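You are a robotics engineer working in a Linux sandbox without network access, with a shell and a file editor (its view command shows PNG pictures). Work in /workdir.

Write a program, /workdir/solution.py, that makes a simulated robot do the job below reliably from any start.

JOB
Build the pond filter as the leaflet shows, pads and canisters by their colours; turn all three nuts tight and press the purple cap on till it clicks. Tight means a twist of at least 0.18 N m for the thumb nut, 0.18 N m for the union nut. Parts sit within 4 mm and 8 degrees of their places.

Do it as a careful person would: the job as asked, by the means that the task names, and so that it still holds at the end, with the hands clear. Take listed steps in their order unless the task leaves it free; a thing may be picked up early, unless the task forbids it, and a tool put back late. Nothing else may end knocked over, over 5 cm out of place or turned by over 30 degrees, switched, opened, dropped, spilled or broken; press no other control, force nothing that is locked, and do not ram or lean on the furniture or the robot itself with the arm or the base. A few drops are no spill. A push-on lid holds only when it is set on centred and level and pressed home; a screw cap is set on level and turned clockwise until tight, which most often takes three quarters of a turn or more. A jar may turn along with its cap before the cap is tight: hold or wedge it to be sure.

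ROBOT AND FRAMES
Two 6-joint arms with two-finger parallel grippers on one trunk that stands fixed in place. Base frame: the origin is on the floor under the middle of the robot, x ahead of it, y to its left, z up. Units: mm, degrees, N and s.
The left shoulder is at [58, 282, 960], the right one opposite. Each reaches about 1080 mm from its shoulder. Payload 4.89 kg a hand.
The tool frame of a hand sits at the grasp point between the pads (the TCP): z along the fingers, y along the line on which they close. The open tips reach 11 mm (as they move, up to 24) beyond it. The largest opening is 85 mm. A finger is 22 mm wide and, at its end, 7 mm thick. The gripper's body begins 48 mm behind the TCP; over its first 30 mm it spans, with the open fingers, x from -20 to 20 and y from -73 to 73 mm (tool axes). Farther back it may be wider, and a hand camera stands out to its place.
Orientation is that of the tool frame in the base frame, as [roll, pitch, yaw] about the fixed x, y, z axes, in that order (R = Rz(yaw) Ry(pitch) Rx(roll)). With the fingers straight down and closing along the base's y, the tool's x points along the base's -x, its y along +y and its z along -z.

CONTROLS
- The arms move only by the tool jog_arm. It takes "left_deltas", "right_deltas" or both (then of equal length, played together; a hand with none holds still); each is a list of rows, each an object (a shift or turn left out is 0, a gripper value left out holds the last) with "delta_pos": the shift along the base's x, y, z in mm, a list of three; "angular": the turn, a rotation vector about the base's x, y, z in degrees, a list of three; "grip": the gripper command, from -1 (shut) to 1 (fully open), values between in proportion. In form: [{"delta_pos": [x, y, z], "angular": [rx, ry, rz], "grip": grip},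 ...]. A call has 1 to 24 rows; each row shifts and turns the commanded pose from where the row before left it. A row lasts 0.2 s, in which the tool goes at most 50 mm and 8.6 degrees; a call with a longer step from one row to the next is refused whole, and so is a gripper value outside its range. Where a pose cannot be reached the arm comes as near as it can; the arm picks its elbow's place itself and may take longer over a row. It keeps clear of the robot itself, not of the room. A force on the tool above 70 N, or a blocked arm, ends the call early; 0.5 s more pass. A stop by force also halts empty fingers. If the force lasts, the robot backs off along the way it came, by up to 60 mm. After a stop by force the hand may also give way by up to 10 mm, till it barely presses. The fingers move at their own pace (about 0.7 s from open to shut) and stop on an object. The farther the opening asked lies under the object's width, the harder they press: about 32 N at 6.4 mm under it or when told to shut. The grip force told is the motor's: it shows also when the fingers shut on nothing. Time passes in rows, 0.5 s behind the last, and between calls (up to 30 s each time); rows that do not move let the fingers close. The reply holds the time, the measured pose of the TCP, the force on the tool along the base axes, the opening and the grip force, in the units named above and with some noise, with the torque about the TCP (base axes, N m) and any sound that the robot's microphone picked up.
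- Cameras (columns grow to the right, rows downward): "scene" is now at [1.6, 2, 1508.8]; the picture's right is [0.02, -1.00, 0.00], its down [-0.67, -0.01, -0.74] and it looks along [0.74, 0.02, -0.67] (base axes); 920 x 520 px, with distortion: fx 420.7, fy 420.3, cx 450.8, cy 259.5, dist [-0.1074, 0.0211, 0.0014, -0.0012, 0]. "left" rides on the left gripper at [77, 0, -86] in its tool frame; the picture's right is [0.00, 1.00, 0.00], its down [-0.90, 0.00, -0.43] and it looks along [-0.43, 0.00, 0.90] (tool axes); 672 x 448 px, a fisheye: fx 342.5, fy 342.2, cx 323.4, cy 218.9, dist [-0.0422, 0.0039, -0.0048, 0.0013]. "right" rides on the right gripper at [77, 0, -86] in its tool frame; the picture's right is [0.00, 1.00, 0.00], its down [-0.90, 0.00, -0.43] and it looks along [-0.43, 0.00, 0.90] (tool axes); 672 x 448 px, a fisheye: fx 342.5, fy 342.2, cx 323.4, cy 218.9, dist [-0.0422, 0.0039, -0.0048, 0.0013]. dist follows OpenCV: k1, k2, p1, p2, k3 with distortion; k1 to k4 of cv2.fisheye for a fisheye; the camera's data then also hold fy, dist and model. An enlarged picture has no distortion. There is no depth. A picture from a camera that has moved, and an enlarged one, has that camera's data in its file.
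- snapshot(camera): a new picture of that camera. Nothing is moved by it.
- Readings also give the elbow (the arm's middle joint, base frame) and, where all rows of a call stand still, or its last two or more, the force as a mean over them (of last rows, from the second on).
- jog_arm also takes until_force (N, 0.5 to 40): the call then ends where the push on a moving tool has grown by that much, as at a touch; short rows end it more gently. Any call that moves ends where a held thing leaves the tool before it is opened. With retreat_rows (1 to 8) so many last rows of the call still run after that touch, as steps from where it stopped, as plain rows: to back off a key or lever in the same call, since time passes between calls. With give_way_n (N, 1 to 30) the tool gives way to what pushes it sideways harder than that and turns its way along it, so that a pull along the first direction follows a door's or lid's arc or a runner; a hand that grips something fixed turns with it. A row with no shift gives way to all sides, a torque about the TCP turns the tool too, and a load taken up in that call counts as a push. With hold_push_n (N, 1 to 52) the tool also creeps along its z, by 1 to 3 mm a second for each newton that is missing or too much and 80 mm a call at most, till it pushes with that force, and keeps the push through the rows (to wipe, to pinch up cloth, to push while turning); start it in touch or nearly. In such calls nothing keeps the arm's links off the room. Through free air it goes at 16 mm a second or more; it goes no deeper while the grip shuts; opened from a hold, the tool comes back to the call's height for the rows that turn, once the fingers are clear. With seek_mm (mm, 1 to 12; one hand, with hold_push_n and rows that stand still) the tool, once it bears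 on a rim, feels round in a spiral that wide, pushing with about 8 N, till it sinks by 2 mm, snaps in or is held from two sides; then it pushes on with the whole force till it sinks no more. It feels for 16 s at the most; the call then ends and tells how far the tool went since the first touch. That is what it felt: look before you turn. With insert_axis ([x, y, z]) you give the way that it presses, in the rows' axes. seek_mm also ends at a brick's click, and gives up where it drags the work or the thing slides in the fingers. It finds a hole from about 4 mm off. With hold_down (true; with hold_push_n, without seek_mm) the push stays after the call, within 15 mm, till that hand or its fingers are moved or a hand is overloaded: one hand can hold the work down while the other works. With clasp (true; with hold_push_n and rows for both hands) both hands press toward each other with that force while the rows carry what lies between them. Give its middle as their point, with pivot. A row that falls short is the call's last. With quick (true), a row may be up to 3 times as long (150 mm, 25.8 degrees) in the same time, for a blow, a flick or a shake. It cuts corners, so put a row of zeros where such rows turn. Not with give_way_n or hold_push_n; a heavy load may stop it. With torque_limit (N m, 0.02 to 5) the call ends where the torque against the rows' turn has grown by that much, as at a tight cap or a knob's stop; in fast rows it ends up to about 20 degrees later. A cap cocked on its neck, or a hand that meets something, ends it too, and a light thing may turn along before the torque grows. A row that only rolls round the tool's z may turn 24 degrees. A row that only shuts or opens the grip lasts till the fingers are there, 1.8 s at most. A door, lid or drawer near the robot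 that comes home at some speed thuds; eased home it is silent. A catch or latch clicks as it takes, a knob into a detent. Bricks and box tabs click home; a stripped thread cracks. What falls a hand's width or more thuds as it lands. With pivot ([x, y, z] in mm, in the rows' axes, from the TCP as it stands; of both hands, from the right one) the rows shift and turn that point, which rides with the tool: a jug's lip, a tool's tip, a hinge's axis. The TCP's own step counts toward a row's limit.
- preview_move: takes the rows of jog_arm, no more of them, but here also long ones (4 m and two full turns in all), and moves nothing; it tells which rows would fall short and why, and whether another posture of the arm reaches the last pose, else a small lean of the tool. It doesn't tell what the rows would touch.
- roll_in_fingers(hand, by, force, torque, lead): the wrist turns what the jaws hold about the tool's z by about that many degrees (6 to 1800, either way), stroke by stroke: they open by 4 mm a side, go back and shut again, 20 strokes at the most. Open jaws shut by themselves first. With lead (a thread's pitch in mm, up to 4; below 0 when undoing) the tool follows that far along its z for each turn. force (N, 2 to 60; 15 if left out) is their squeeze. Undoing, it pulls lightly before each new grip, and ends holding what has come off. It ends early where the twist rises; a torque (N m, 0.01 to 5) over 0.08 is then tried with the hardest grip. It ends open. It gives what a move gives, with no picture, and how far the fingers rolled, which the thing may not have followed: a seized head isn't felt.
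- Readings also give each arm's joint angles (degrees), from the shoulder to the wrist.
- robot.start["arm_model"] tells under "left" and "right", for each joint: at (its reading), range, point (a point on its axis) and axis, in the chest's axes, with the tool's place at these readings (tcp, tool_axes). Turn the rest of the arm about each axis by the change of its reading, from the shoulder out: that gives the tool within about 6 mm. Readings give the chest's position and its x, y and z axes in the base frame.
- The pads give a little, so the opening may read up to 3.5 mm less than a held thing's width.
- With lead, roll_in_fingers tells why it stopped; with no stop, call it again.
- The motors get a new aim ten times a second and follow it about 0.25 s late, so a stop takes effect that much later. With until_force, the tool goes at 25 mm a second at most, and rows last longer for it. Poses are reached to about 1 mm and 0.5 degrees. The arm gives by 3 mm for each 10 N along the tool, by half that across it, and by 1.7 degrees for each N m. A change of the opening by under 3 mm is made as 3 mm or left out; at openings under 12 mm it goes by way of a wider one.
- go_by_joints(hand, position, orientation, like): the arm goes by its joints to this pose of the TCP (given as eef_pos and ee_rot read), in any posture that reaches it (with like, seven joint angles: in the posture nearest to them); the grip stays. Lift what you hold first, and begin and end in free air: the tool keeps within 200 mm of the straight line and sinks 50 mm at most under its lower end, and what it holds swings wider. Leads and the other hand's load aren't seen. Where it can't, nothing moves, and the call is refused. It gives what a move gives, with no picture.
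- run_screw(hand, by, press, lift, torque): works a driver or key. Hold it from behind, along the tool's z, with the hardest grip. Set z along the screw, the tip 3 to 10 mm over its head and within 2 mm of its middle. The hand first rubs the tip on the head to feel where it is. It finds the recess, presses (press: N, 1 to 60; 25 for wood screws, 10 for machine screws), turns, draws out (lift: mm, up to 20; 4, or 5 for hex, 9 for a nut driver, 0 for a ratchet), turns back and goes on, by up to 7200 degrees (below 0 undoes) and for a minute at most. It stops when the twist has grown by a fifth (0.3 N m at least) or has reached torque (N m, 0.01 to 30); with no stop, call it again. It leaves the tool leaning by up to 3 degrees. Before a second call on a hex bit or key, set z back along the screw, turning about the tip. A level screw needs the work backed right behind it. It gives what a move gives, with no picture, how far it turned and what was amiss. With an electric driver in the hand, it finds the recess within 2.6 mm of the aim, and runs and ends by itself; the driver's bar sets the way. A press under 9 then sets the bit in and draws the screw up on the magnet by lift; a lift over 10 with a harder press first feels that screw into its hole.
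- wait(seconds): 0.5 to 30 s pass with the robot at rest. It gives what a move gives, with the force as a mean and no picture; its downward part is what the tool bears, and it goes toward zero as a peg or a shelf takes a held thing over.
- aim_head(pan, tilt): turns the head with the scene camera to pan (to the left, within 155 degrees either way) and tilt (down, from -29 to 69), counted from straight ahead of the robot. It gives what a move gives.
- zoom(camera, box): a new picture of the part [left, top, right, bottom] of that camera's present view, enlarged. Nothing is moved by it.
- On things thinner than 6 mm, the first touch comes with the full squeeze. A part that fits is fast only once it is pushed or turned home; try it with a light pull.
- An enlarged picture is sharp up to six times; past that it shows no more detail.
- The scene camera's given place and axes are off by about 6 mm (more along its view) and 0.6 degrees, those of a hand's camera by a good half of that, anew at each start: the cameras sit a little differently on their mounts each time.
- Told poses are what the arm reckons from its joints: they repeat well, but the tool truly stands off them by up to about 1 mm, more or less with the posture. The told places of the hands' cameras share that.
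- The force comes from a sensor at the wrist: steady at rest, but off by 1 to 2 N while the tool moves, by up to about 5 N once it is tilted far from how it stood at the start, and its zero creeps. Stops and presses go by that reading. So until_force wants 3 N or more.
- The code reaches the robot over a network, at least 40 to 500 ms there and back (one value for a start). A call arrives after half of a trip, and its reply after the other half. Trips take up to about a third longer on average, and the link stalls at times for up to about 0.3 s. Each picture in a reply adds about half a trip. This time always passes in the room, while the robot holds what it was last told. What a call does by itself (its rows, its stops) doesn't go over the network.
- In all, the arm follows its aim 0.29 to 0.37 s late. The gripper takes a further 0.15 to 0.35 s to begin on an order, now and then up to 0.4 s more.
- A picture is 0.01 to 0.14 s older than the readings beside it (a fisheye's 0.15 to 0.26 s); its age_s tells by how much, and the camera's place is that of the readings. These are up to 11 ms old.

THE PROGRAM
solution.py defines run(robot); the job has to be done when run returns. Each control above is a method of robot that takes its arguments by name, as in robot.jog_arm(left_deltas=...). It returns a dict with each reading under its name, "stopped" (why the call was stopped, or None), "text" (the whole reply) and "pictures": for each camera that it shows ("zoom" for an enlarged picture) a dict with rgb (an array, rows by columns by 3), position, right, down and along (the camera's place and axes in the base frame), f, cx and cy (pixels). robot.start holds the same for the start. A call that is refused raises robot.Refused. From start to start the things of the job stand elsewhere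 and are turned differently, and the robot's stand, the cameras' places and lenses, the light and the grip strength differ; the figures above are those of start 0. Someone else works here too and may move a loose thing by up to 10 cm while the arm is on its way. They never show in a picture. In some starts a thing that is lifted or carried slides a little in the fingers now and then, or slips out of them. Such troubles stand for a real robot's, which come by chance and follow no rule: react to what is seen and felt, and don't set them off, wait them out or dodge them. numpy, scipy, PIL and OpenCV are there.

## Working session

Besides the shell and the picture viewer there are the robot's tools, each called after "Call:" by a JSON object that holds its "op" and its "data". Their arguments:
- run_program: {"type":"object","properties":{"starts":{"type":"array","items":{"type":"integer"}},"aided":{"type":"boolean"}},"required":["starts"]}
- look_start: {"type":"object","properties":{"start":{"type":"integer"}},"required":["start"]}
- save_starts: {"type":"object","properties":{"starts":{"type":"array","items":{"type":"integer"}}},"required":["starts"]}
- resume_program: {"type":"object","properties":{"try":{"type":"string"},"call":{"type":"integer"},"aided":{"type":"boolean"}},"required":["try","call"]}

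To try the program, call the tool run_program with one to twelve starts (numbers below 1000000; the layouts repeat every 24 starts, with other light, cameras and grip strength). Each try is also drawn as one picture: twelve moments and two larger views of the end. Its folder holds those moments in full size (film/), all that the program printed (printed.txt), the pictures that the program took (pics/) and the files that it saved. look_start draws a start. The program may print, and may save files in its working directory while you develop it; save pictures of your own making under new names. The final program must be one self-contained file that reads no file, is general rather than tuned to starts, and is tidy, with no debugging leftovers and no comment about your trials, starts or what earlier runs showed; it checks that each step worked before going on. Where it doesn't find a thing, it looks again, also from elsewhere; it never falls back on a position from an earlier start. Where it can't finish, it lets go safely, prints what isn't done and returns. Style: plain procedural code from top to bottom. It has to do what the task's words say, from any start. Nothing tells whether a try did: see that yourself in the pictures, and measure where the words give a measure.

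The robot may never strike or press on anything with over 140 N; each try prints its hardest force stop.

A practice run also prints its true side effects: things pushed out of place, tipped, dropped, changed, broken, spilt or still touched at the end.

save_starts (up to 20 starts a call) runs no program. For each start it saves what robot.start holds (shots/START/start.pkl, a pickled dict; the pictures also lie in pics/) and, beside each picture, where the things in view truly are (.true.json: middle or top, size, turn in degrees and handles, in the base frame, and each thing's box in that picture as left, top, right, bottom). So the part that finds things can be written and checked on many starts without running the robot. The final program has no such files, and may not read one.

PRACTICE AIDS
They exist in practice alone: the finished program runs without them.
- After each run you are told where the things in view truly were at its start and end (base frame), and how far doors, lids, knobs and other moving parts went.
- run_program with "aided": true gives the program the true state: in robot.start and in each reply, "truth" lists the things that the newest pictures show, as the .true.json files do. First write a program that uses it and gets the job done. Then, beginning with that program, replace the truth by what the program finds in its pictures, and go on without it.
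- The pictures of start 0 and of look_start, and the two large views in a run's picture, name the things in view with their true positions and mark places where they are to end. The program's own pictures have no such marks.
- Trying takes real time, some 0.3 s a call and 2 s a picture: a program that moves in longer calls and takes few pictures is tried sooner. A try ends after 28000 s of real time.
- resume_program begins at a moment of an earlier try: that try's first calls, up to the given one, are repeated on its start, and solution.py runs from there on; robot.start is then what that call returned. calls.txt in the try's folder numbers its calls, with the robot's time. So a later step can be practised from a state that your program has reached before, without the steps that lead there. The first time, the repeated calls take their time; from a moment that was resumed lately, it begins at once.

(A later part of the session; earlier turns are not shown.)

Call:
{"op": "run_program", "data": {"starts": [0,1,2,3,4,5,6,7,9,10,15,16], "aided": true}}

```text
start 0: the program ran to its end; ended at 53 s after 26 calls; force stops 0; side effects: none; picture: runs/007_start0/film.png
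truly, at the start (base frame, mm): filter brush middle [690.0, 200.0, 781.0], turned 145.0 degrees; filter brush middle [724.0, 411.0, 781.0], turned -7.0 degrees; filter brush middle [667.0, 332.0, 781.0], turned -127.0 degrees; filter brush middle [723.0, 510.0, 781.0], turned 141.0 degrees; slotted plate middle [992.0, 363.0, 787.0], turned -116.0 degrees; slotted plate middle [970.0, 320.0, 787.0], turned -116.0 degrees; coarse foam pad middle [747.0, 240.0, 781.0], turned 6.0 degrees; medium foam pad middle [867.0, 191.0, 781.0], turned -93.0 degrees; fine foam pad middle [803.0, 292.0, 781.0], turned 0.0 degrees; zeolite canister middle [697.0, -240.0, 781.0], turned 154.0 degrees; carbon canister middle [718.0, -406.0, 781.0], turned 136.0 degrees; filter lid middle [715.0, 0.0, 769.0], turned -90.0 degrees; quartz sleeve middle [785.0, -217.0, 792.0], turned -72.0 degrees; ultraviolet lamp middle [945.0, -314.0, 796.0], turned -71.0 degrees; hose tail middle [967.0, -379.0, 794.0], turned -71.0 degrees; thumb nut middle [713.0, -344.0, 753.0], turned 177.0 degrees
truly, at the end (base frame, mm): filter brush middle [690.0, 200.0, 781.0], turned 145.0 degrees; filter brush middle [724.0, 411.0, 781.0], turned -7.0 degrees; filter brush middle [667.0, 332.0, 781.0], turned -127.0 degrees; filter brush middle [723.0, 510.0, 781.0], turned 141.0 degrees; slotted plate middle [992.0, 363.0, 787.0], turned -116.0 degrees; slotted plate middle [970.0, 320.0, 787.0], turned -116.0 degrees; coarse foam pad middle [747.0, 240.0, 781.0], turned 6.0 degrees; medium foam pad middle [867.0, 191.0, 781.0], turned -93.0 degrees; fine foam pad middle [803.0, 292.0, 781.0], turned 0.0 degrees; zeolite canister middle [697.0, -240.0, 781.0], turned 154.0 degrees; carbon canister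 middle [718.0, -406.0, 781.0], turned 136.0 degrees; filter lid middle [715.0, 0.0, 769.0], turned -90.0 degrees; quartz sleeve middle [785.0, -217.0, 792.0], turned -72.0 degrees; ultraviolet lamp middle [945.0, -314.0, 796.0], turned -71.0 degrees; hose tail middle [967.0, -379.0, 794.0], turned -71.0 degrees; thumb nut middle [713.0, -344.0, 753.0], turned 177.0 degrees
True (np.float64(743.5498555202465), np.float64(-100.0)) [21.1, 51.6, 0.0, 49.0, 100.6, 90.0, 100.1] [ 0.2  0.2 -0.3]
True (np.float64(750.2403703273375), np.float64(-19.999999999999996)) [18.9, 57.5, 0.0, 47.0, 122.3, 90.2, 20.0] [ 0.   0.5 -0.2]
True (np.float64(702.5581045958737), np.float64(29.999999999999993)) [22.1, 47.4, 0.0, 61.4, 108.8, 89.9, -30.0] [ 0.6  0.4 -0.6]
True (np.float64(754.855344450327), np.float64(110.0)) [20.7, 54.5, 0.0, 45.2, 105.0, 91.9, -110.0] [ 0.1  0.4 -0.4]
True (np.float64(743.5498555202465), np.float64(-100.0)) [21.1, 51.8, 0.0, 48.5, 100.1, 89.8, -100.0] [0.9 0.2 0.2]
True (np.float64(750.2403703273375), np.float64(-20.000000000000004)) [18.9, 57.7, 0.0, 46.4, 121.8, 90.1, -20.0] [1.  0.5 0.8]
True (np.float64(702.5581045958737), np.float64(29.999999999999993)) [22.2, 47.4, 0.0, 61.2, 108.7, 90.1, 30.0] [1.4 0.  0.3]
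True (np.float64(754.855344450327), np.float64(110.0)) [20.7, 54.8, 0.0, 44.5, 104.7, 92.0, 110.2] [1.5 0.3 0.1]

start 1: the program ran to its end; ended at 49 s after 26 calls; force stops 0; side effects: none; picture: runs/007_start1/film.png
truly, at the start (base frame, mm): filter brush middle [675.0, 288.0, 781.0], turned 34.0 degrees; filter brush middle [696.0, 529.0, 781.0], turned 156.0 degrees; filter brush middle [809.0, 544.0, 781.0], turned 131.0 degrees; filter brush middle [714.0, 412.0, 781.0], turned 45.0 degrees; slotted plate middle [958.0, 518.0, 787.0], turned -106.0 degrees; slotted plate middle [945.0, 472.0, 787.0], turned -106.0 degrees; coarse foam pad middle [908.0, 353.0, 781.0], turned -102.0 degrees; medium foam pad middle [791.0, 298.0, 781.0], turned -92.0 degrees; fine foam pad middle [929.0, 408.0, 781.0], turned 92.0 degrees; zeolite canister middle [730.0, -166.0, 781.0], turned -83.0 degrees; carbon canister middle [666.0, -283.0, 781.0], turned 160.0 degrees; filter lid middle [715.0, 63.0, 769.0], turned -92.0 degrees; quartz sleeve middle [759.0, -257.0, 792.0], turned -106.0 degrees; ultraviolet lamp middle [897.0, -185.0, 796.0], turned -73.0 degrees; hose tail middle [916.0, -250.0, 794.0], turned -73.0 degrees; thumb nut middle [782.0, -195.0, 753.0], turned -84.0 degrees
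truly, at the end (base frame, mm): filter brush middle [675.0, 288.0, 781.0], turned 34.0 degrees; filter brush middle [696.0, 529.0, 781.0], turned 156.0 degrees; filter brush middle [809.0, 544.0, 781.0], turned 131.0 degrees; filter brush middle [714.0, 412.0, 781.0], turned 45.0 degrees; slotted plate middle [958.0, 518.0, 787.0], turned -106.0 degrees; slotted plate middle [945.0, 472.0, 787.0], turned -106.0 degrees; coarse foam pad middle [908.0, 353.0, 781.0], turned -102.0 degrees; medium foam pad middle [791.0, 298.0, 781.0], turned -92.0 degrees; fine foam pad middle [929.0, 408.0, 781.0], turned 92.0 degrees; zeolite canister middle [730.0, -166.0, 781.0], turned -83.0 degrees; carbon canister middle [666.0, -283.0, 781.0], turned 160.0 degrees; filter lid middle [715.0, 63.0, 769.0], turned -92.0 degrees; quartz sleeve middle [759.0, -257.0, 792.0], turned -106.0 degrees; ultraviolet lamp middle [897.0, -185.0, 796.0], turned -73.0 degrees; hose tail middle [916.0, -250.0, 794.0], turned -73.0 degrees; thumb nut middle [782.0, -195.0, 753.0], turned -84.0 degrees
True (np.float64(714.1503222802979), np.float64(-100.0)) [16.9, 46.5, 0.0, 58.5, 105.0, 90.0, 100.1] [-1.  -0.3 -0.8]
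True (np.float64(722.6058312050582), np.float64(-20.0)) [14.7, 52.9, 0.0, 56.0, 126.5, 89.0, 19.9] [-0.6  0.  -0.5]
True (np.float64(671.575266481188), np.float64(29.999999999999996)) [17.8, 42.9, 0.0, 69.5, 112.4, 90.1, -29.8] [-0.3  0.1 -0.3]
True (np.float64(725.7864534638873), np.float64(110.0)) [16.6, 49.3, 0.0, 54.9, 109.5, 91.8, -110.0] [-0.9  0.5 -0.2]
True (np.float64(776.4954969077512), np.float64(-99.99999999999999)) [25.0, 58.1, 0.0, 36.8, 95.0, 89.9, -100.3] [ 0.6 -1.5  0. ]
True (np.float64(781.5170341362615), np.float64(-19.999999999999996)) [22.8, 64.1, 0.0, 34.0, 115.8, 91.4, -19.9] [ 1.  -0.8 -0.1]
True (np.float64(737.1417421647826), np.float64(29.999999999999996)) [26.3, 52.9, 0.0, 51.0, 103.9, 90.2, 30.0] [ 1.1 -0.8  0. ]
True (np.float64(787.4529320743889), np.float64(110.0)) [24.6, 61.9, 0.0, 30.7, 97.9, 92.4, 110.1] [ 1.4 -1.2 -0.1]

start 2: the program ran to its end; ended at 48 s after 26 calls; force stops 0; side effects: none; picture: runs/007_start2/film.png
truly, at the start (base frame, mm): filter brush middle [746.0, 443.0, 781.0], turned -161.0 degrees; filter brush middle [719.0, 377.0, 781.0], turned 26.0 degrees; filter brush middle [748.0, 521.0, 781.0], turned -109.0 degrees; filter brush middle [906.0, 362.0, 781.0], turned -175.0 degrees; slotted plate middle [963.0, 485.0, 787.0], turned -91.0 degrees; slotted plate middle [962.0, 437.0, 787.0], turned -91.0 degrees; coarse foam pad middle [808.0, 301.0, 781.0], turned -81.0 degrees; medium foam pad middle [915.0, 244.0, 781.0], turned 84.0 degrees; fine foam pad middle [1021.0, 343.0, 781.0], turned -54.0 degrees; zeolite canister middle [667.0, -115.0, 781.0], turned -88.0 degrees; carbon canister middle [716.0, -253.0, 781.0], turned 2.0 degrees; filter lid middle [712.0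, 83.0, 769.0], turned -88.0 degrees; quartz sleeve middle [836.0, -454.0, 792.0], turned 175.0 degrees; ultraviolet lamp middle [952.0, -248.0, 796.0], turned -109.0 degrees; hose tail middle [929.0, -312.0, 794.0], turned -109.0 degrees; thumb nut middle [909.0, -400.0, 753.0], turned 75.0 degrees
truly, at the end (base frame, mm): filter brush middle [746.0, 443.0, 781.0], turned -161.0 degrees; filter brush middle [719.0, 377.0, 781.0], turned 26.0 degrees; filter brush middle [748.0, 521.0, 781.0], turned -109.0 degrees; filter brush middle [906.0, 362.0, 781.0], turned -175.0 degrees; slotted plate middle [963.0, 485.0, 787.0], turned -91.0 degrees; slotted plate middle [962.0, 437.0, 787.0], turned -91.0 degrees; coarse foam pad middle [808.0, 301.0, 781.0], turned -81.0 degrees; medium foam pad middle [915.0, 244.0, 781.0], turned 84.0 degrees; fine foam pad middle [1021.0, 343.0, 781.0], turned -54.0 degrees; zeolite canister middle [667.0, -115.0, 781.0], turned -88.0 degrees; carbon canister middle [716.0, -253.0, 781.0], turned 2.0 degrees; filter lid middle [712.0, 83.0, 769.0], turned -88.0 degrees; quartz sleeve middle [836.0, -454.0, 792.0], turned 175.0 degrees; ultraviolet lamp middle [952.0, -248.0, 796.0], turned -109.0 degrees; hose tail middle [929.0, -312.0, 794.0], turned -109.0 degrees; thumb nut middle [909.0, -400.0, 753.0], turned 75.0 degrees
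True (np.float64(702.9736195800235), np.float64(-100.0)) [15.5, 44.7, 0.0, 61.6, 106.4, 90.0, 100.1] [-0.6  0.2 -0.2]
True (np.float64(711.9008859105659), np.float64(-20.0)) [13.3, 51.2, 0.0, 59.0, 127.8, 88.6, 19.9] [0.  0.5 0.2]
True (np.float64(659.9208054628789), np.float64(29.999999999999996)) [16.3, 41.2, 0.0, 72.5, 113.9, 89.9, -29.9] [ 0.1  0.2 -0.2]
True (np.float64(714.6862754810355), np.float64(110.0)) [15.2, 47.6, 0.0, 58.0, 111.0, 91.4, -109.8] [-0.2 -0.1 -0.3]
True (np.float64(785.2276768772164), np.float64(-100.0)) [26.4, 60.4, 0.0, 32.2, 92.5, 90.0, -100.1] [-0.2 -0.9 -0.5]
True (np.float64(789.6307512702429), np.float64(-20.0)) [24.1, 66.1, 0.0, 29.9, 113.4, 91.8, -20.1] [ 0.2 -1.2  0.4]
True (np.float64(746.427407643604), np.float64(29.999999999999993)) [27.5, 54.5, 0.0, 48.0, 102.4, 89.9, 29.9] [ 0.4 -0.8 -0.3]
True (np.float64(796.046853015786), np.float64(110.0)) [25.8, 64.4, 0.0, 25.8, 95.2, 92.3, 109.6] [ 0.5 -1.1 -0.5]

start 3: the program ran to its end; ended at 57 s after 26 calls; force stops 0; side effects: none; picture: runs/007_start3/film.png
truly, at the start (base frame, mm): filter brush middle [750.0, 246.0, 781.0], turned 85.0 degrees; filter brush middle [844.0, 251.0, 781.0], turned 105.0 degrees; filter brush middle [1044.0, 486.0, 781.0], turned -87.0 degrees; filter brush middle [728.0, 323.0, 781.0], turned -140.0 degrees; slotted plate middle [823.0, 511.0, 787.0], turned -76.0 degrees; slotted plate middle [835.0, 465.0, 787.0], turned -76.0 degrees; coarse foam pad middle [844.0, 301.0, 781.0], turned -91.0 degrees; medium foam pad middle [1022.0, 261.0, 781.0], turned -118.0 degrees; fine foam pad middle [890.0, 387.0, 781.0], turned -79.0 degrees; zeolite canister middle [735.0, -190.0, 781.0], turned -132.0 degrees; carbon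 canister middle [711.0, -277.0, 781.0], turned 138.0 degrees; filter lid middle [749.0, 46.0, 769.0], turned -92.0 degrees; quartz sleeve middle [793.0, -459.0, 792.0], turned -118.0 degrees; ultraviolet lamp middle [838.0, -250.0, 796.0], turned -88.0 degrees; hose tail middle [840.0, -318.0, 794.0], turned -88.0 degrees; thumb nut middle [998.0, -220.0, 753.0], turned 66.0 degrees
truly, at the end (base frame, mm): filter brush middle [750.0, 246.0, 781.0], turned 85.0 degrees; filter brush middle [844.0, 251.0, 781.0], turned 105.0 degrees; filter brush middle [1044.0, 486.0, 781.0], turned -87.0 degrees; filter brush middle [728.0, 323.0, 781.0], turned -140.0 degrees; slotted plate middle [823.0, 511.0, 787.0], turned -76.0 degrees; slotted plate middle [835.0, 465.0, 787.0], turned -76.0 degrees; coarse foam pad middle [844.0, 301.0, 781.0], turned -91.0 degrees; medium foam pad middle [1022.0, 261.0, 781.0], turned -118.0 degrees; fine foam pad middle [890.0, 387.0, 781.0], turned -79.0 degrees; zeolite canister middle [735.0, -190.0, 781.0], turned -132.0 degrees; carbon canister middle [711.0, -277.0, 781.0], turned 138.0 degrees; filter lid middle [749.0, 46.0, 769.0], turned -92.0 degrees; quartz sleeve middle [793.0, -459.0, 792.0], turned -118.0 degrees; ultraviolet lamp middle [838.0, -250.0, 796.0], turned -88.0 degrees; hose tail middle [840.0, -318.0, 794.0], turned -88.0 degrees; thumb nut middle [998.0, -220.0, 753.0], turned 66.0 degrees
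True (np.float64(751.3367628962006), np.float64(-100.0)) [17.3, 52.7, 0.0, 47.1, 100.1, 90.0, 99.9] [-0.7  0.4 -0.4]
True (np.float64(760.4834343199396), np.float64(-19.999999999999996)) [15.2, 59.3, 0.0, 43.6, 120.7, 88.9, 19.8] [-0.6  0.4 -0.7]
True (np.float64(709.0709379184394), np.float64(29.999999999999996)) [18.2, 48.3, 0.0, 59.7, 107.9, 90.0, -29.8] [-0.6  0.2 -0.2]
True (np.float64(763.1440286022028), np.float64(110.0)) [17.0, 56.2, 0.0, 41.8, 103.3, 91.4, -110.1] [-0.5 -0.2 -0.3]
True (np.float64(795.4156067750176), np.float64(-100.0)) [23.2, 63.0, 0.0, 27.0, 90.2, 90.0, -99.8] [-1.1  0.3  0.2]
True (np.float64(802.0770612469582), np.float64(-20.000000000000004)) [21.0, 69.7, 0.0, 22.8, 110.0, 90.8, -19.9] [-1.4  0.3  0.4]
True (np.float64(755.3597308710947), np.float64(29.999999999999993)) [24.3, 56.2, 0.0, 44.7, 100.8, 90.2, 30.3] [-0.7  0.   0.2]
True (np.float64(806.739978995423), np.float64(110.0)) [22.8, 67.5, 0.0, 19.9, 92.8, 92.3, 110.0] [-1.1  0.  -0.1]

start 4: the program ran to its end; ended at 60 s after 26 calls; force stops 0; side effects: none; picture: runs/007_start4/film.png
truly, at the start (base frame, mm): filter brush middle [820.0, 407.0, 781.0], turned 109.0 degrees; filter brush middle [954.0, 672.0, 781.0], turned -25.0 degrees; filter brush middle [720.0, 502.0, 781.0], turned -16.0 degrees; filter brush middle [787.0, 317.0, 781.0], turned 155.0 degrees; slotted plate middle [855.0, 545.0, 787.0], turned -89.0 degrees; slotted plate middle [856.0, 497.0, 787.0], turned -89.0 degrees; coarse foam pad middle [898.0, 351.0, 781.0], turned -90.0 degrees; medium foam pad middle [921.0, 290.0, 781.0], turned -92.0 degrees; fine foam pad middle [932.0, 438.0, 781.0], turned -86.0 degrees; zeolite canister middle [711.0, -103.0, 781.0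], turned 3.0 degrees; carbon canister middle [759.0, -285.0, 781.0], turned 116.0 degrees; filter lid middle [760.0, 101.0, 769.0], turned -87.0 degrees; quartz sleeve middle [702.0, -218.0, 792.0], turned 160.0 degrees; ultraviolet lamp middle [930.0, -197.0, 796.0], turned -95.0 degrees; hose tail middle [923.0, -265.0, 794.0], turned -95.0 degrees; thumb nut middle [768.0, -146.0, 753.0], turned 92.0 degrees
truly, at the end (base frame, mm): filter brush middle [820.0, 407.0, 781.0], turned 109.0 degrees; filter brush middle [954.0, 672.0, 781.0], turned -25.0 degrees; filter brush middle [720.0, 502.0, 781.0], turned -16.0 degrees; filter brush middle [787.0, 317.0, 781.0], turned 155.0 degrees; slotted plate middle [855.0, 545.0, 787.0], turned -89.0 degrees; slotted plate middle [856.0, 497.0, 787.0], turned -89.0 degrees; coarse foam pad middle [898.0, 351.0, 781.0], turned -90.0 degrees; medium foam pad middle [921.0, 290.0, 781.0], turned -92.0 degrees; fine foam pad middle [932.0, 438.0, 781.0], turned -86.0 degrees; zeolite canister middle [711.0, -103.0, 781.0], turned 3.0 degrees; carbon canister middle [759.0, -285.0, 781.0], turned 116.0 degrees; filter lid middle [760.0, 101.0, 769.0], turned -87.0 degrees; quartz sleeve middle [702.0, -218.0, 792.0], turned 160.0 degrees; ultraviolet lamp middle [930.0, -197.0, 796.0], turned -95.0 degrees; hose tail middle [923.0, -265.0, 794.0], turned -95.0 degrees; thumb nut middle [768.0, -146.0, 753.0], turned 92.0 degrees
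True (np.float64(738.6578235587542), np.float64(-100.0)) [13.4, 50.5, 0.0, 51.0, 101.6, 90.0, 99.9] [-1.1 -0.3  0.1]
True (np.float64(749.7204529598228), np.float64(-20.0)) [11.4, 57.4, 0.0, 47.1, 122.0, 87.9, 20.3] [-0.8 -0.3  0.4]
True (np.float64(695.1584444797546), np.float64(29.999999999999996)) [14.1, 46.1, 0.0, 63.6, 109.7, 90.0, -29.8] [-0.9  0.3 -0.2]
True (np.float64(750.8060313410816), np.float64(110.0)) [13.2, 53.8, 0.0, 46.5, 105.6, 91.2, -109.8] [-0.8 -0.4  0. ]
True (np.float64(812.0172209351994), np.float64(-100.0)) [26.1, 71.1, 0.0, 10.8, 81.9, 89.9, -99.9] [0.8 1.5 0.1]
True (np.float64(812.004547637403), np.float64(-20.0)) [24.0, 75.9, 0.0, 10.0, 103.3, 91.7, -19.9] [ 0.9  1.5 -0.1]
True (np.float64(795.2452627175883), np.float64(29.999999999999993)) [27.2, 66.1, 0.0, 25.4, 91.5, 89.8, 30.1] [1.3 1.9 0.4]
True (np.float64(812.0204802268024), np.float64(110.0)) [25.7, 71.4, 0.0, 11.8, 88.5, 92.3, 110.0] [0.5 1.5 0.2]

start 5: the program ran to its end; ended at 53 s after 26 calls; force stops 0; side effects: none; picture: runs/007_start5/film.png
truly, at the start (base frame, mm): filter brush middle [676.0, 442.0, 781.0], turned 91.0 degrees; filter brush middle [750.0, 456.0, 781.0], turned 117.0 degrees; filter brush middle [1008.0, 204.0, 781.0], turned 63.0 degrees; filter brush middle [634.0, 267.0, 781.0], turned 168.0 degrees; slotted plate middle [909.0, 475.0, 787.0], turned -111.0 degrees; slotted plate middle [892.0, 430.0, 787.0], turned -111.0 degrees; coarse foam pad middle [733.0, 313.0, 781.0], turned -159.0 degrees; medium foam pad middle [873.0, 230.0, 781.0], turned -92.0 degrees; fine foam pad middle [957.0, 338.0, 781.0], turned -103.0 degrees; zeolite canister middle [728.0, -326.0, 781.0], turned -57.0 degrees; carbon canister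 middle [650.0, -254.0, 781.0], turned 116.0 degrees; filter lid middle [714.0, 6.0, 769.0], turned -91.0 degrees; quartz sleeve middle [819.0, -283.0, 792.0], turned 150.0 degrees; ultraviolet lamp middle [917.0, -291.0, 796.0], turned -111.0 degrees; hose tail middle [892.0, -354.0, 794.0], turned -111.0 degrees; thumb nut middle [808.0, -445.0, 753.0], turned 135.0 degrees
truly, at the end (base frame, mm): filter brush middle [676.0, 442.0, 781.0], turned 91.0 degrees; filter brush middle [750.0, 456.0, 781.0], turned 117.0 degrees; filter brush middle [1008.0, 204.0, 781.0], turned 63.0 degrees; filter brush middle [634.0, 267.0, 781.0], turned 168.0 degrees; slotted plate middle [909.0, 475.0, 787.0], turned -111.0 degrees; slotted plate middle [892.0, 430.0, 787.0], turned -111.0 degrees; coarse foam pad middle [733.0, 313.0, 781.0], turned -159.0 degrees; medium foam pad middle [873.0, 230.0, 781.0], turned -92.0 degrees; fine foam pad middle [957.0, 338.0, 781.0], turned -103.0 degrees; zeolite canister middle [728.0, -326.0, 781.0], turned -57.0 degrees; carbon canister middle [650.0, -254.0, 781.0], turned 116.0 degrees; filter lid middle [714.0, 6.0, 769.0], turned -91.0 degrees; quartz sleeve middle [819.0, -283.0, 792.0], turned 150.0 degrees; ultraviolet lamp middle [917.0, -291.0, 796.0], turned -111.0 degrees; hose tail middle [892.0, -354.0, 794.0], turned -111.0 degrees; thumb nut middle [808.0, -445.0, 753.0], turned 135.0 degrees
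True (np.float64(739.7441415096338), np.float64(-100.0)) [20.8, 50.9, 0.0, 50.4, 101.2, 90.0, 99.9] [-0.7 -0.3 -1. ]
True (np.float64(746.56240708994), np.float64(-20.0)) [18.6, 56.8, 0.0, 48.3, 122.8, 90.2, 20.1] [-0.9 -0.7 -0.4]
True (np.float64(698.6041203490893), np.float64(29.999999999999996)) [21.7, 46.7, 0.0, 62.6, 109.2, 89.7, -29.9] [-0.6 -0.3 -0.2]
True (np.float64(751.0738809684264), np.float64(110.0)) [20.5, 53.7, 0.0, 46.7, 105.8, 92.1, -109.8] [-0.8 -0.5  0.1]
True (np.float64(745.6998931884227), np.float64(-100.0)) [21.5, 52.1, 0.0, 48.1, 100.2, 89.9, -99.9] [ 0.4  0.4 -0.1]
True (np.float64(752.190770817383), np.float64(-19.999999999999996)) [19.3, 58.0, 0.0, 46.0, 121.7, 90.3, -19.8] [ 0.4  0.  -0.6]
True (np.float64(704.8687821147435), np.float64(29.999999999999993)) [22.6, 47.8, 0.0, 60.7, 108.4, 89.9, 30.0] [ 0.4 -0.2 -0.4]
True (np.float64(756.9646810600472), np.float64(110.0)) [21.1, 55.1, 0.0, 44.0, 104.4, 92.1, 110.1] [ 0.7  0.4 -0.8]

start 6: the program ran to its end; ended at 58 s after 26 calls; force stops 0; side effects: none; picture: runs/007_start6/film.png
truly, at the start (base frame, mm): filter brush middle [665.0, 286.0, 781.0], turned -77.0 degrees; filter brush middle [688.0, 373.0, 781.0], turned 125.0 degrees; filter brush middle [902.0, 281.0, 781.0], turned -137.0 degrees; filter brush middle [664.0, 473.0, 781.0], turned -126.0 degrees; slotted plate middle [866.0, 497.0, 787.0], turned -112.0 degrees; slotted plate middle [848.0, 452.0, 787.0], turned -112.0 degrees; coarse foam pad middle [773.0, 301.0, 781.0], turned -68.0 degrees; medium foam pad middle [980.0, 311.0, 781.0], turned 171.0 degrees; fine foam pad middle [798.0, 370.0, 781.0], turned -97.0 degrees; zeolite canister middle [681.0, -156.0, 781.0], turned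 -81.0 degrees; carbon canister middle [743.0, -218.0, 781.0], turned -180.0 degrees; filter lid middle [679.0, 68.0, 769.0], turned -94.0 degrees; quartz sleeve middle [799.0, -185.0, 792.0], turned 118.0 degrees; ultraviolet lamp middle [895.0, -265.0, 796.0], turned -90.0 degrees; hose tail middle [895.0, -333.0, 794.0], turned -90.0 degrees; thumb nut middle [965.0, -451.0, 753.0], turned 58.0 degrees
truly, at the end (base frame, mm): filter brush middle [665.0, 286.0, 781.0], turned -77.0 degrees; filter brush middle [688.0, 373.0, 781.0], turned 125.0 degrees; filter brush middle [902.0, 281.0, 781.0], turned -137.0 degrees; filter brush middle [664.0, 473.0, 781.0], turned -126.0 degrees; slotted plate middle [866.0, 497.0, 787.0], turned -112.0 degrees; slotted plate middle [848.0, 452.0, 787.0], turned -112.0 degrees; coarse foam pad middle [773.0, 301.0, 781.0], turned -68.0 degrees; medium foam pad middle [980.0, 311.0, 781.0], turned 171.0 degrees; fine foam pad middle [798.0, 370.0, 781.0], turned -97.0 degrees; zeolite canister middle [681.0, -156.0, 781.0], turned -81.0 degrees; carbon canister middle [743.0, -218.0, 781.0], turned -180.0 degrees; filter lid middle [679.0, 68.0, 769.0], turned -94.0 degrees; quartz sleeve middle [799.0, -185.0, 792.0], turned 118.0 degrees; ultraviolet lamp middle [895.0, -265.0, 796.0], turned -90.0 degrees; hose tail middle [895.0, -333.0, 794.0], turned -90.0 degrees; thumb nut middle [965.0, -451.0, 753.0], turned 58.0 degrees
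True (np.float64(680.6288680814425), np.float64(-100.0)) [17.4, 41.5, 0.0, 67.4, 108.9, 90.2, 100.0] [-1.  -0.2 -0.3]
True (np.float64(687.8849363908905), np.float64(-20.0)) [15.0, 47.8, 0.0, 65.5, 130.8, 89.0, 19.9] [-0.5  0.1 -0.7]
True (np.float64(638.0344015760589), np.float64(29.999999999999993)) [18.3, 38.5, 0.0, 77.2, 115.5, 90.0, -30.0] [-0.3  0.  -0.1]
True (np.float64(691.9937616058388), np.float64(110.0)) [17.0, 44.0, 0.0, 64.5, 114.0, 91.8, -109.9] [-0.9  0.3  0.1]
True (np.float64(750.3464560547752), np.float64(-100.0)) [26.5, 52.7, 0.0, 46.8, 99.5, 89.9, -99.7] [-1.2  0.2  0.1]
True (np.float64(753.877160544999), np.float64(-20.0)) [24.2, 58.2, 0.0, 45.6, 121.2, 91.9, -20.0] [-0.8 -0.1  0.1]
True (np.float64(711.474441532828), np.float64(29.999999999999993)) [27.8, 48.6, 0.0, 59.1, 107.7, 90.1, 30.0] [-0.5 -0.3  0. ]
True (np.float64(760.9606548737983), np.float64(110.0)) [26.0, 55.6, 0.0, 42.9, 103.6, 92.5, 110.2] [-0.5 -0.2 -0.1]

start 7: the program ran to its end; ended at 48 s after 26 calls; force stops 0; side effects: none; picture: runs/007_start7/film.png
truly, at the start (base frame, mm): filter brush middle [731.0, 305.0, 781.0], turned 98.0 degrees; filter brush middle [944.0, 266.0, 781.0], turned -53.0 degrees; filter brush middle [1029.0, 423.0, 781.0], turned -89.0 degrees; filter brush middle [662.0, 295.0, 781.0], turned -131.0 degrees; slotted plate middle [876.0, 434.0, 787.0], turned -90.0 degrees; slotted plate middle [876.0, 386.0, 787.0], turned -90.0 degrees; coarse foam pad middle [787.0, 252.0, 781.0], turned 96.0 degrees; medium foam pad middle [906.0, 198.0, 781.0], turned -88.0 degrees; fine foam pad middle [827.0, 303.0, 781.0], turned -92.0 degrees; zeolite canister middle [660.0, -206.0, 781.0], turned -146.0 degrees; carbon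 canister middle [671.0, -273.0, 781.0], turned -176.0 degrees; filter lid middle [727.0, 1.0, 769.0], turned -86.0 degrees; quartz sleeve middle [837.0, -250.0, 792.0], turned -146.0 degrees; ultraviolet lamp middle [941.0, -277.0, 796.0], turned -107.0 degrees; hose tail middle [921.0, -342.0, 794.0], turned -107.0 degrees; thumb nut middle [819.0, -413.0, 753.0], turned 158.0 degrees
truly, at the end (base frame, mm): filter brush middle [731.0, 305.0, 781.0], turned 98.0 degrees; filter brush middle [944.0, 266.0, 781.0], turned -53.0 degrees; filter brush middle [1029.0, 423.0, 781.0], turned -89.0 degrees; filter brush middle [662.0, 295.0, 781.0], turned -131.0 degrees; slotted plate middle [876.0, 434.0, 787.0], turned -90.0 degrees; slotted plate middle [876.0, 386.0, 787.0], turned -90.0 degrees; coarse foam pad middle [787.0, 252.0, 781.0], turned 96.0 degrees; medium foam pad middle [906.0, 198.0, 781.0], turned -88.0 degrees; fine foam pad middle [827.0, 303.0, 781.0], turned -92.0 degrees; zeolite canister middle [660.0, -206.0, 781.0], turned -146.0 degrees; carbon canister middle [671.0, -273.0, 781.0], turned -176.0 degrees; filter lid middle [727.0, 1.0, 769.0], turned -86.0 degrees; quartz sleeve middle [837.0, -250.0, 792.0], turned -146.0 degrees; ultraviolet lamp middle [941.0, -277.0, 796.0], turned -107.0 degrees; hose tail middle [921.0, -342.0, 794.0], turned -107.0 degrees; thumb nut middle [819.0, -413.0, 753.0], turned 158.0 degrees
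True (np.float64(753.2141715315404), np.float64(-100.0)) [20.8, 53.4, 0.0, 45.7, 99.0, 89.9, 99.9] [-0.4  0.  -0.6]
True (np.float64(760.3623700482918), np.float64(-20.0)) [18.6, 59.5, 0.0, 43.2, 120.3, 90.0, 20.1] [-0.3 -0.2 -0.7]
True (np.float64(712.1282197520538), np.float64(29.999999999999993)) [21.8, 48.6, 0.0, 59.1, 107.8, 90.1, -30.0] [-0.5  0.4 -0.4]
True (np.float64(764.6212078273303), np.float64(110.0)) [20.4, 56.4, 0.0, 41.5, 103.2, 92.0, -109.8] [-0.6  0.2 -0.6]
True (np.float64(754.1942024308568), np.float64(-100.0)) [21.0, 53.6, 0.0, 45.3, 98.9, 89.9, -99.8] [-1.   1.4  0. ]
True (np.float64(761.2879993338412), np.float64(-20.0)) [18.7, 59.7, 0.0, 42.6, 119.7, 89.8, -20.2] [-1.   1.6  0.4]
True (np.float64(713.1584751838764), np.float64(29.999999999999993)) [22.1, 49.1, 0.0, 58.1, 107.0, 90.1, 30.2] [-0.4  1.4  0. ]
True (np.float64(765.5905228210894), np.float64(110.0)) [20.6, 56.7, 0.0, 41.0, 103.1, 91.9, 110.0] [-0.9  1.7 -0.4]

start 9: the program ran to its end; ended at 48 s after 26 calls; force stops 0; side effects: none; picture: runs/007_start9/film.png
truly, at the start (base frame, mm): filter brush middle [746.0, 297.0, 781.0], turned -89.0 degrees; filter brush middle [841.0, 623.0, 781.0], turned 178.0 degrees; filter brush middle [682.0, 394.0, 781.0], turned 82.0 degrees; filter brush middle [949.0, 415.0, 781.0], turned 142.0 degrees; slotted plate middle [832.0, 525.0, 787.0], turned -98.0 degrees; slotted plate middle [826.0, 478.0, 787.0], turned -98.0 degrees; coarse foam pad middle [824.0, 366.0, 781.0], turned -90.0 degrees; medium foam pad middle [878.0, 306.0, 781.0], turned -86.0 degrees; fine foam pad middle [802.0, 424.0, 781.0], turned -93.0 degrees; zeolite canister middle [713.0, -140.0, 781.0], turned -46.0 degrees; carbon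 canister middle [759.0, -281.0, 781.0], turned 9.0 degrees; filter lid middle [696.0, 84.0, 769.0], turned 90.0 degrees; quartz sleeve middle [863.0, -214.0, 792.0], turned -152.0 degrees; ultraviolet lamp middle [954.0, -177.0, 796.0], turned -103.0 degrees; hose tail middle [939.0, -243.0, 794.0], turned -103.0 degrees; thumb nut middle [800.0, -137.0, 753.0], turned -63.0 degrees
truly, at the end (base frame, mm): filter brush middle [746.0, 297.0, 781.0], turned -89.0 degrees; filter brush middle [841.0, 623.0, 781.0], turned 178.0 degrees; filter brush middle [682.0, 394.0, 781.0], turned 82.0 degrees; filter brush middle [949.0, 415.0, 781.0], turned 142.0 degrees; slotted plate middle [832.0, 525.0, 787.0], turned -98.0 degrees; slotted plate middle [826.0, 478.0, 787.0], turned -98.0 degrees; coarse foam pad middle [824.0, 366.0, 781.0], turned -90.0 degrees; medium foam pad middle [878.0, 306.0, 781.0], turned -86.0 degrees; fine foam pad middle [802.0, 424.0, 781.0], turned -93.0 degrees; zeolite canister middle [713.0, -140.0, 781.0], turned -46.0 degrees; carbon canister middle [759.0, -281.0, 781.0], turned 9.0 degrees; filter lid middle [696.0, 84.0, 769.0], turned 90.0 degrees; quartz sleeve middle [863.0, -214.0, 792.0], turned -152.0 degrees; ultraviolet lamp middle [954.0, -177.0, 796.0], turned -103.0 degrees; hose tail middle [939.0, -243.0, 794.0], turned -103.0 degrees; thumb nut middle [800.0, -137.0, 753.0], turned -63.0 degrees
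True (np.float64(688.4686795428631), np.float64(-100.0)) [15.7, 42.6, 0.0, 65.3, 108.0, 89.9, 100.0] [-0.3  0.2 -0.1]
True (np.float64(696.841595234301), np.float64(-20.0)) [13.5, 49.1, 0.0, 63.0, 129.7, 88.5, 19.9] [ 0.1  0.4 -0.5]
True (np.float64(645.4209060172773), np.float64(29.999999999999996)) [16.6, 39.3, 0.0, 76.0, 115.5, 90.0, -30.1] [-0.1  0.  -0.1]
True (np.float64(700.0582363090947), np.float64(110.0)) [15.4, 45.4, 0.0, 61.9, 112.7, 91.4, -109.8] [ 0.5  0.  -0.3]
True (np.float64(773.031878156204), np.float64(-100.00000000000001)) [26.9, 57.7, 0.0, 37.6, 95.2, 89.8, -100.1] [ 0.5  0.6 -0.2]
True (np.float64(776.8131393497664), np.float64(-19.999999999999993)) [24.6, 63.2, 0.0, 35.7, 116.4, 91.8, -20.2] [1.  0.3 0.2]
True (np.float64(734.4207492581797), np.float64(29.999999999999996)) [28.2, 52.6, 0.0, 51.5, 104.0, 90.1, 30.0] [1.  0.5 0.1]
True (np.float64(783.7068024536), np.float64(110.0)) [26.5, 61.1, 0.0, 32.3, 98.5, 92.6, 109.9] [0.4 0.6 0. ]

start 10: the program ran to its end; ended at 53 s after 27 calls; force stops 0; side effects: none; picture: runs/007_start10/film.png
truly, at the start (base frame, mm): filter brush middle [993.0, 298.0, 781.0], turned -6.0 degrees; filter brush middle [792.0, 687.0, 781.0], turned -178.0 degrees; filter brush middle [693.0, 541.0, 781.0], turned 42.0 degrees; filter brush middle [981.0, 391.0, 781.0], turned 155.0 degrees; slotted plate middle [855.0, 600.0, 787.0], turned -74.0 degrees; slotted plate middle [868.0, 553.0, 787.0], turned -74.0 degrees; coarse foam pad middle [829.0, 409.0, 781.0], turned -84.0 degrees; medium foam pad middle [802.0, 349.0, 781.0], turned -90.0 degrees; fine foam pad middle [799.0, 482.0, 781.0], turned -83.0 degrees; zeolite canister middle [690.0, -52.0, 781.0], turned 138.0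 degrees; carbon canister middle [784.0, -159.0, 781.0], turned -63.0 degrees; filter lid middle [701.0, 153.0, 769.0], turned -89.0 degrees; quartz sleeve middle [716.0, -211.0, 792.0], turned -143.0 degrees; ultraviolet lamp middle [881.0, -142.0, 796.0], turned -99.0 degrees; hose tail middle [871.0, -209.0, 794.0], turned -99.0 degrees; thumb nut middle [778.0, -63.0, 753.0], turned 157.0 degrees
truly, at the end (base frame, mm): filter brush middle [993.0, 298.0, 781.0], turned -6.0 degrees; filter brush middle [792.0, 687.0, 781.0], turned -178.0 degrees; filter brush middle [693.0, 541.0, 781.0], turned 42.0 degrees; filter brush middle [981.0, 391.0, 781.0], turned 155.0 degrees; slotted plate middle [855.0, 600.0, 787.0], turned -74.0 degrees; slotted plate middle [868.0, 553.0, 787.0], turned -74.0 degrees; coarse foam pad middle [829.0, 409.0, 781.0], turned -84.0 degrees; medium foam pad middle [802.0, 349.0, 781.0], turned -90.0 degrees; fine foam pad middle [799.0, 482.0, 781.0], turned -83.0 degrees; zeolite canister middle [690.0, -52.0, 781.0], turned 138.0 degrees; carbon canister middle [784.0, -159.0, 781.0], turned -63.0 degrees; filter lid middle [701.0, 153.0, 769.0], turned -89.0 degrees; quartz sleeve middle [716.0, -211.0, 792.0], turned -143.0 degrees; ultraviolet lamp middle [881.0, -142.0, 796.0], turned -99.0 degrees; hose tail middle [871.0, -209.0, 794.0], turned -99.0 degrees; thumb nut middle [778.0, -63.0, 753.0], turned 157.0 degrees
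True (np.float64(666.3225985824822), np.float64(-100.0)) [10.6, 39.4, 0.0, 71.0, 110.5, 90.0, 100.0] [-0.2  0.   0.1]
True (np.float64(676.9537406985239), np.float64(-20.0)) [8.4, 46.4, 0.0, 68.0, 131.5, 87.1, 20.2] [0.1 0.4 0.2]
True (np.float64(621.6604531307664), np.float64(29.999999999999993)) [11.1, 36.4, 0.0, 80.7, 116.9, 89.8, -30.0] [0.  0.3 0.4]
True (np.float64(678.2770549933429), np.float64(110.0)) [10.4, 42.2, 0.0, 67.6, 115.1, 91.2, -109.9] [-0.5  0.3  0.8]
True (np.float64(812.0049949090945), np.float64(-100.0)) [30.8, 70.8, 0.0, 11.3, 82.2, 89.8, -99.9] [0.2 1.6 1.2]
True (np.float64(812.0014543039973), np.float64(-20.000000000000007)) [28.6, 75.8, 0.0, 10.1, 103.1, 93.3, -19.8] [0.6 1.2 1.7]
True (np.float64(781.438202008964), np.float64(29.999999999999996)) [32.2, 62.2, 0.0, 32.8, 94.9, 90.2, 30.2] [0.4 1.5 2. ]
True (np.float64(812.0105524949582), np.float64(110.0)) [30.3, 72.2, 0.0, 10.0, 86.9, 93.0, 110.1] [0.1 1.1 1.4]

start 15: the program ran to its end; ended at 49 s after 26 calls; force stops 0; side effects: none; picture: runs/007_start15/film.png
truly, at the start (base frame, mm): filter brush middle [658.0, 273.0, 781.0], turned 39.0 degrees; filter brush middle [918.0, 541.0, 781.0], turned -171.0 degrees; filter brush middle [671.0, 393.0, 781.0], turned -135.0 degrees; filter brush middle [953.0, 207.0, 781.0], turned -96.0 degrees; slotted plate middle [867.0, 360.0, 787.0], turned -96.0 degrees; slotted plate middle [862.0, 312.0, 787.0], turned -96.0 degrees; coarse foam pad middle [758.0, 247.0, 781.0], turned -91.0 degrees; medium foam pad middle [843.0, 191.0, 781.0], turned -96.0 degrees; fine foam pad middle [739.0, 341.0, 781.0], turned 168.0 degrees; zeolite canister middle [674.0, -226.0, 781.0], turned -101.0 degrees; carbon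 canister middle [766.0, -296.0, 781.0], turned -167.0 degrees; filter lid middle [696.0, 51.0, 769.0], turned -89.0 degrees; quartz sleeve middle [822.0, -225.0, 792.0], turned 29.0 degrees; ultraviolet lamp middle [872.0, -294.0, 796.0], turned -83.0 degrees; hose tail middle [880.0, -361.0, 794.0], turned -83.0 degrees; thumb nut middle [681.0, -325.0, 753.0], turned -108.0 degrees
truly, at the end (base frame, mm): filter brush middle [658.0, 273.0, 781.0], turned 39.0 degrees; filter brush middle [918.0, 541.0, 781.0], turned -171.0 degrees; filter brush middle [671.0, 393.0, 781.0], turned -135.0 degrees; filter brush middle [953.0, 207.0, 781.0], turned -96.0 degrees; slotted plate middle [867.0, 360.0, 787.0], turned -96.0 degrees; slotted plate middle [862.0, 312.0, 787.0], turned -96.0 degrees; coarse foam pad middle [758.0, 247.0, 781.0], turned -91.0 degrees; medium foam pad middle [843.0, 191.0, 781.0], turned -96.0 degrees; fine foam pad middle [739.0, 341.0, 781.0], turned 168.0 degrees; zeolite canister middle [674.0, -226.0, 781.0], turned -101.0 degrees; carbon canister middle [766.0, -296.0, 781.0], turned -167.0 degrees; filter lid middle [696.0, 51.0, 769.0], turned -89.0 degrees; quartz sleeve middle [822.0, -225.0, 792.0], turned 29.0 degrees; ultraviolet lamp middle [872.0, -294.0, 796.0], turned -83.0 degrees; hose tail middle [880.0, -361.0, 794.0], turned -83.0 degrees; thumb nut middle [681.0, -325.0, 753.0], turned -108.0 degrees
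True (np.float64(703.013275286842), np.float64(-100.0)) [18.0, 44.8, 0.0, 61.5, 106.4, 89.9, 99.8] [ 0.3  1.4 -0.5]
True (np.float64(710.4277275365896), np.float64(-20.000000000000004)) [15.9, 51.1, 0.0, 59.1, 127.6, 89.4, 20.0] [ 0.   0.7 -0.2]
True (np.float64(660.8009476536625), np.float64(29.999999999999996)) [19.0, 41.4, 0.0, 72.2, 113.7, 90.0, -29.9] [0.8 0.9 0.3]
True (np.float64(714.4339116538742), np.float64(110.0)) [17.7, 47.4, 0.0, 58.3, 111.2, 91.7, -109.9] [-0.1  1.4 -0.3]
True (np.float64(754.4780874015717), np.float64(-100.0)) [24.9, 53.6, 0.0, 45.1, 98.6, 90.1, -100.1] [ 0.1 -1.3  0. ]
True (np.float64(759.1024476561031), np.float64(-20.000000000000007)) [22.4, 59.1, 0.0, 43.7, 120.4, 90.9, -20.2] [ 0.1 -1.4  0.6]
True (np.float64(714.9748338992372), np.float64(29.999999999999993)) [26.0, 49.1, 0.0, 58.0, 107.2, 90.0, 30.0] [ 0.5 -1.3  0.6]
True (np.float64(765.3408230777322), np.float64(110.0)) [24.4, 56.6, 0.0, 41.1, 102.9, 92.3, 109.8] [ 0.8 -1.   0.6]

start 16: the program ran to its end; ended at 52 s after 26 calls; force stops 0; side effects: none; picture: runs/007_start16/film.png
truly, at the start (base frame, mm): filter brush middle [726.0, 597.0, 781.0], turned 44.0 degrees; filter brush middle [679.0, 513.0, 781.0], turned 22.0 degrees; filter brush middle [658.0, 620.0, 781.0], turned -54.0 degrees; filter brush middle [805.0, 452.0, 781.0], turned 176.0 degrees; slotted plate middle [953.0, 509.0, 787.0], turned -106.0 degrees; slotted plate middle [940.0, 462.0, 787.0], turned -106.0 degrees; coarse foam pad middle [853.0, 369.0, 781.0], turned -114.0 degrees; medium foam pad middle [839.0, 289.0, 781.0], turned -86.0 degrees; fine foam pad middle [649.0, 345.0, 781.0], turned 167.0 degrees; zeolite canister middle [667.0, -124.0, 781.0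], turned 165.0 degrees; carbon canister middle [740.0, -257.0, 781.0], turned 86.0 degrees; filter lid middle [723.0, 93.0, 769.0], turned -94.0 degrees; quartz sleeve middle [994.0, -281.0, 792.0], turned 168.0 degrees; ultraviolet lamp middle [895.0, -215.0, 796.0], turned -90.0 degrees; hose tail middle [895.0, -283.0, 794.0], turned -90.0 degrees; thumb nut middle [1004.0, -364.0, 753.0], turned 128.0 degrees
truly, at the end (base frame, mm): filter brush middle [726.0, 597.0, 781.0], turned 44.0 degrees; filter brush middle [679.0, 513.0, 781.0], turned 22.0 degrees; filter brush middle [658.0, 620.0, 781.0], turned -54.0 degrees; filter brush middle [805.0, 452.0, 781.0], turned 176.0 degrees; slotted plate middle [953.0, 509.0, 787.0], turned -106.0 degrees; slotted plate middle [940.0, 462.0, 787.0], turned -106.0 degrees; coarse foam pad middle [853.0, 369.0, 781.0], turned -114.0 degrees; medium foam pad middle [839.0, 289.0, 781.0], turned -86.0 degrees; fine foam pad middle [649.0, 345.0, 781.0], turned 167.0 degrees; zeolite canister middle [667.0, -124.0, 781.0], turned 165.0 degrees; carbon canister middle [740.0, -257.0, 781.0], turned 86.0 degrees; filter lid middle [723.0, 93.0, 769.0], turned -94.0 degrees; quartz sleeve middle [994.0, -281.0, 792.0], turned 168.0 degrees; ultraviolet lamp middle [895.0, -215.0, 796.0], turned -90.0 degrees; hose tail middle [895.0, -283.0, 794.0], turned -90.0 degrees; thumb nut middle [1004.0, -364.0, 753.0], turned 128.0 degrees
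True (np.float64(708.6206598086931), np.float64(-100.0)) [14.5, 45.7, 0.0, 59.9, 105.4, 89.9, 100.0] [-0.5  1.1 -0.1]
True (np.float64(718.2273690691303), np.float64(-20.0)) [12.4, 52.2, 0.0, 57.1, 126.8, 88.1, 19.8] [-0.1  1.3  0. ]
True (np.float64(665.317483479372), np.float64(29.999999999999986)) [15.2, 41.9, 0.0, 71.2, 113.1, 89.8, -30.3] [-0.6  1.5  0.2]
True (np.float64(720.4666355771207), np.float64(110.0)) [14.2, 48.4, 0.0, 56.5, 110.3, 91.4, -110.1] [-0.5  1.7  0.5]
True (np.float64(799.7133236588286), np.float64(-100.0)) [26.6, 64.5, 0.0, 24.3, 89.1, 89.9, -100.2] [ 1.1 -0.7 -0.7]
True (np.float64(804.2655875693754), np.float64(-20.0)) [24.4, 71.2, 0.0, 19.8, 108.6, 91.9, -20.1] [ 1.7 -0.7 -0.4]
True (np.float64(761.0657890124817), np.float64(29.999999999999996)) [27.8, 57.3, 0.0, 42.8, 100.2, 90.0, 29.7] [ 1.  -0.5 -0.7]
True (np.float64(810.5684401285655), np.float64(110.0)) [26.1, 70.8, 0.0, 12.9, 88.7, 92.4, 109.7] [ 1.4 -1.2 -0.2]
```

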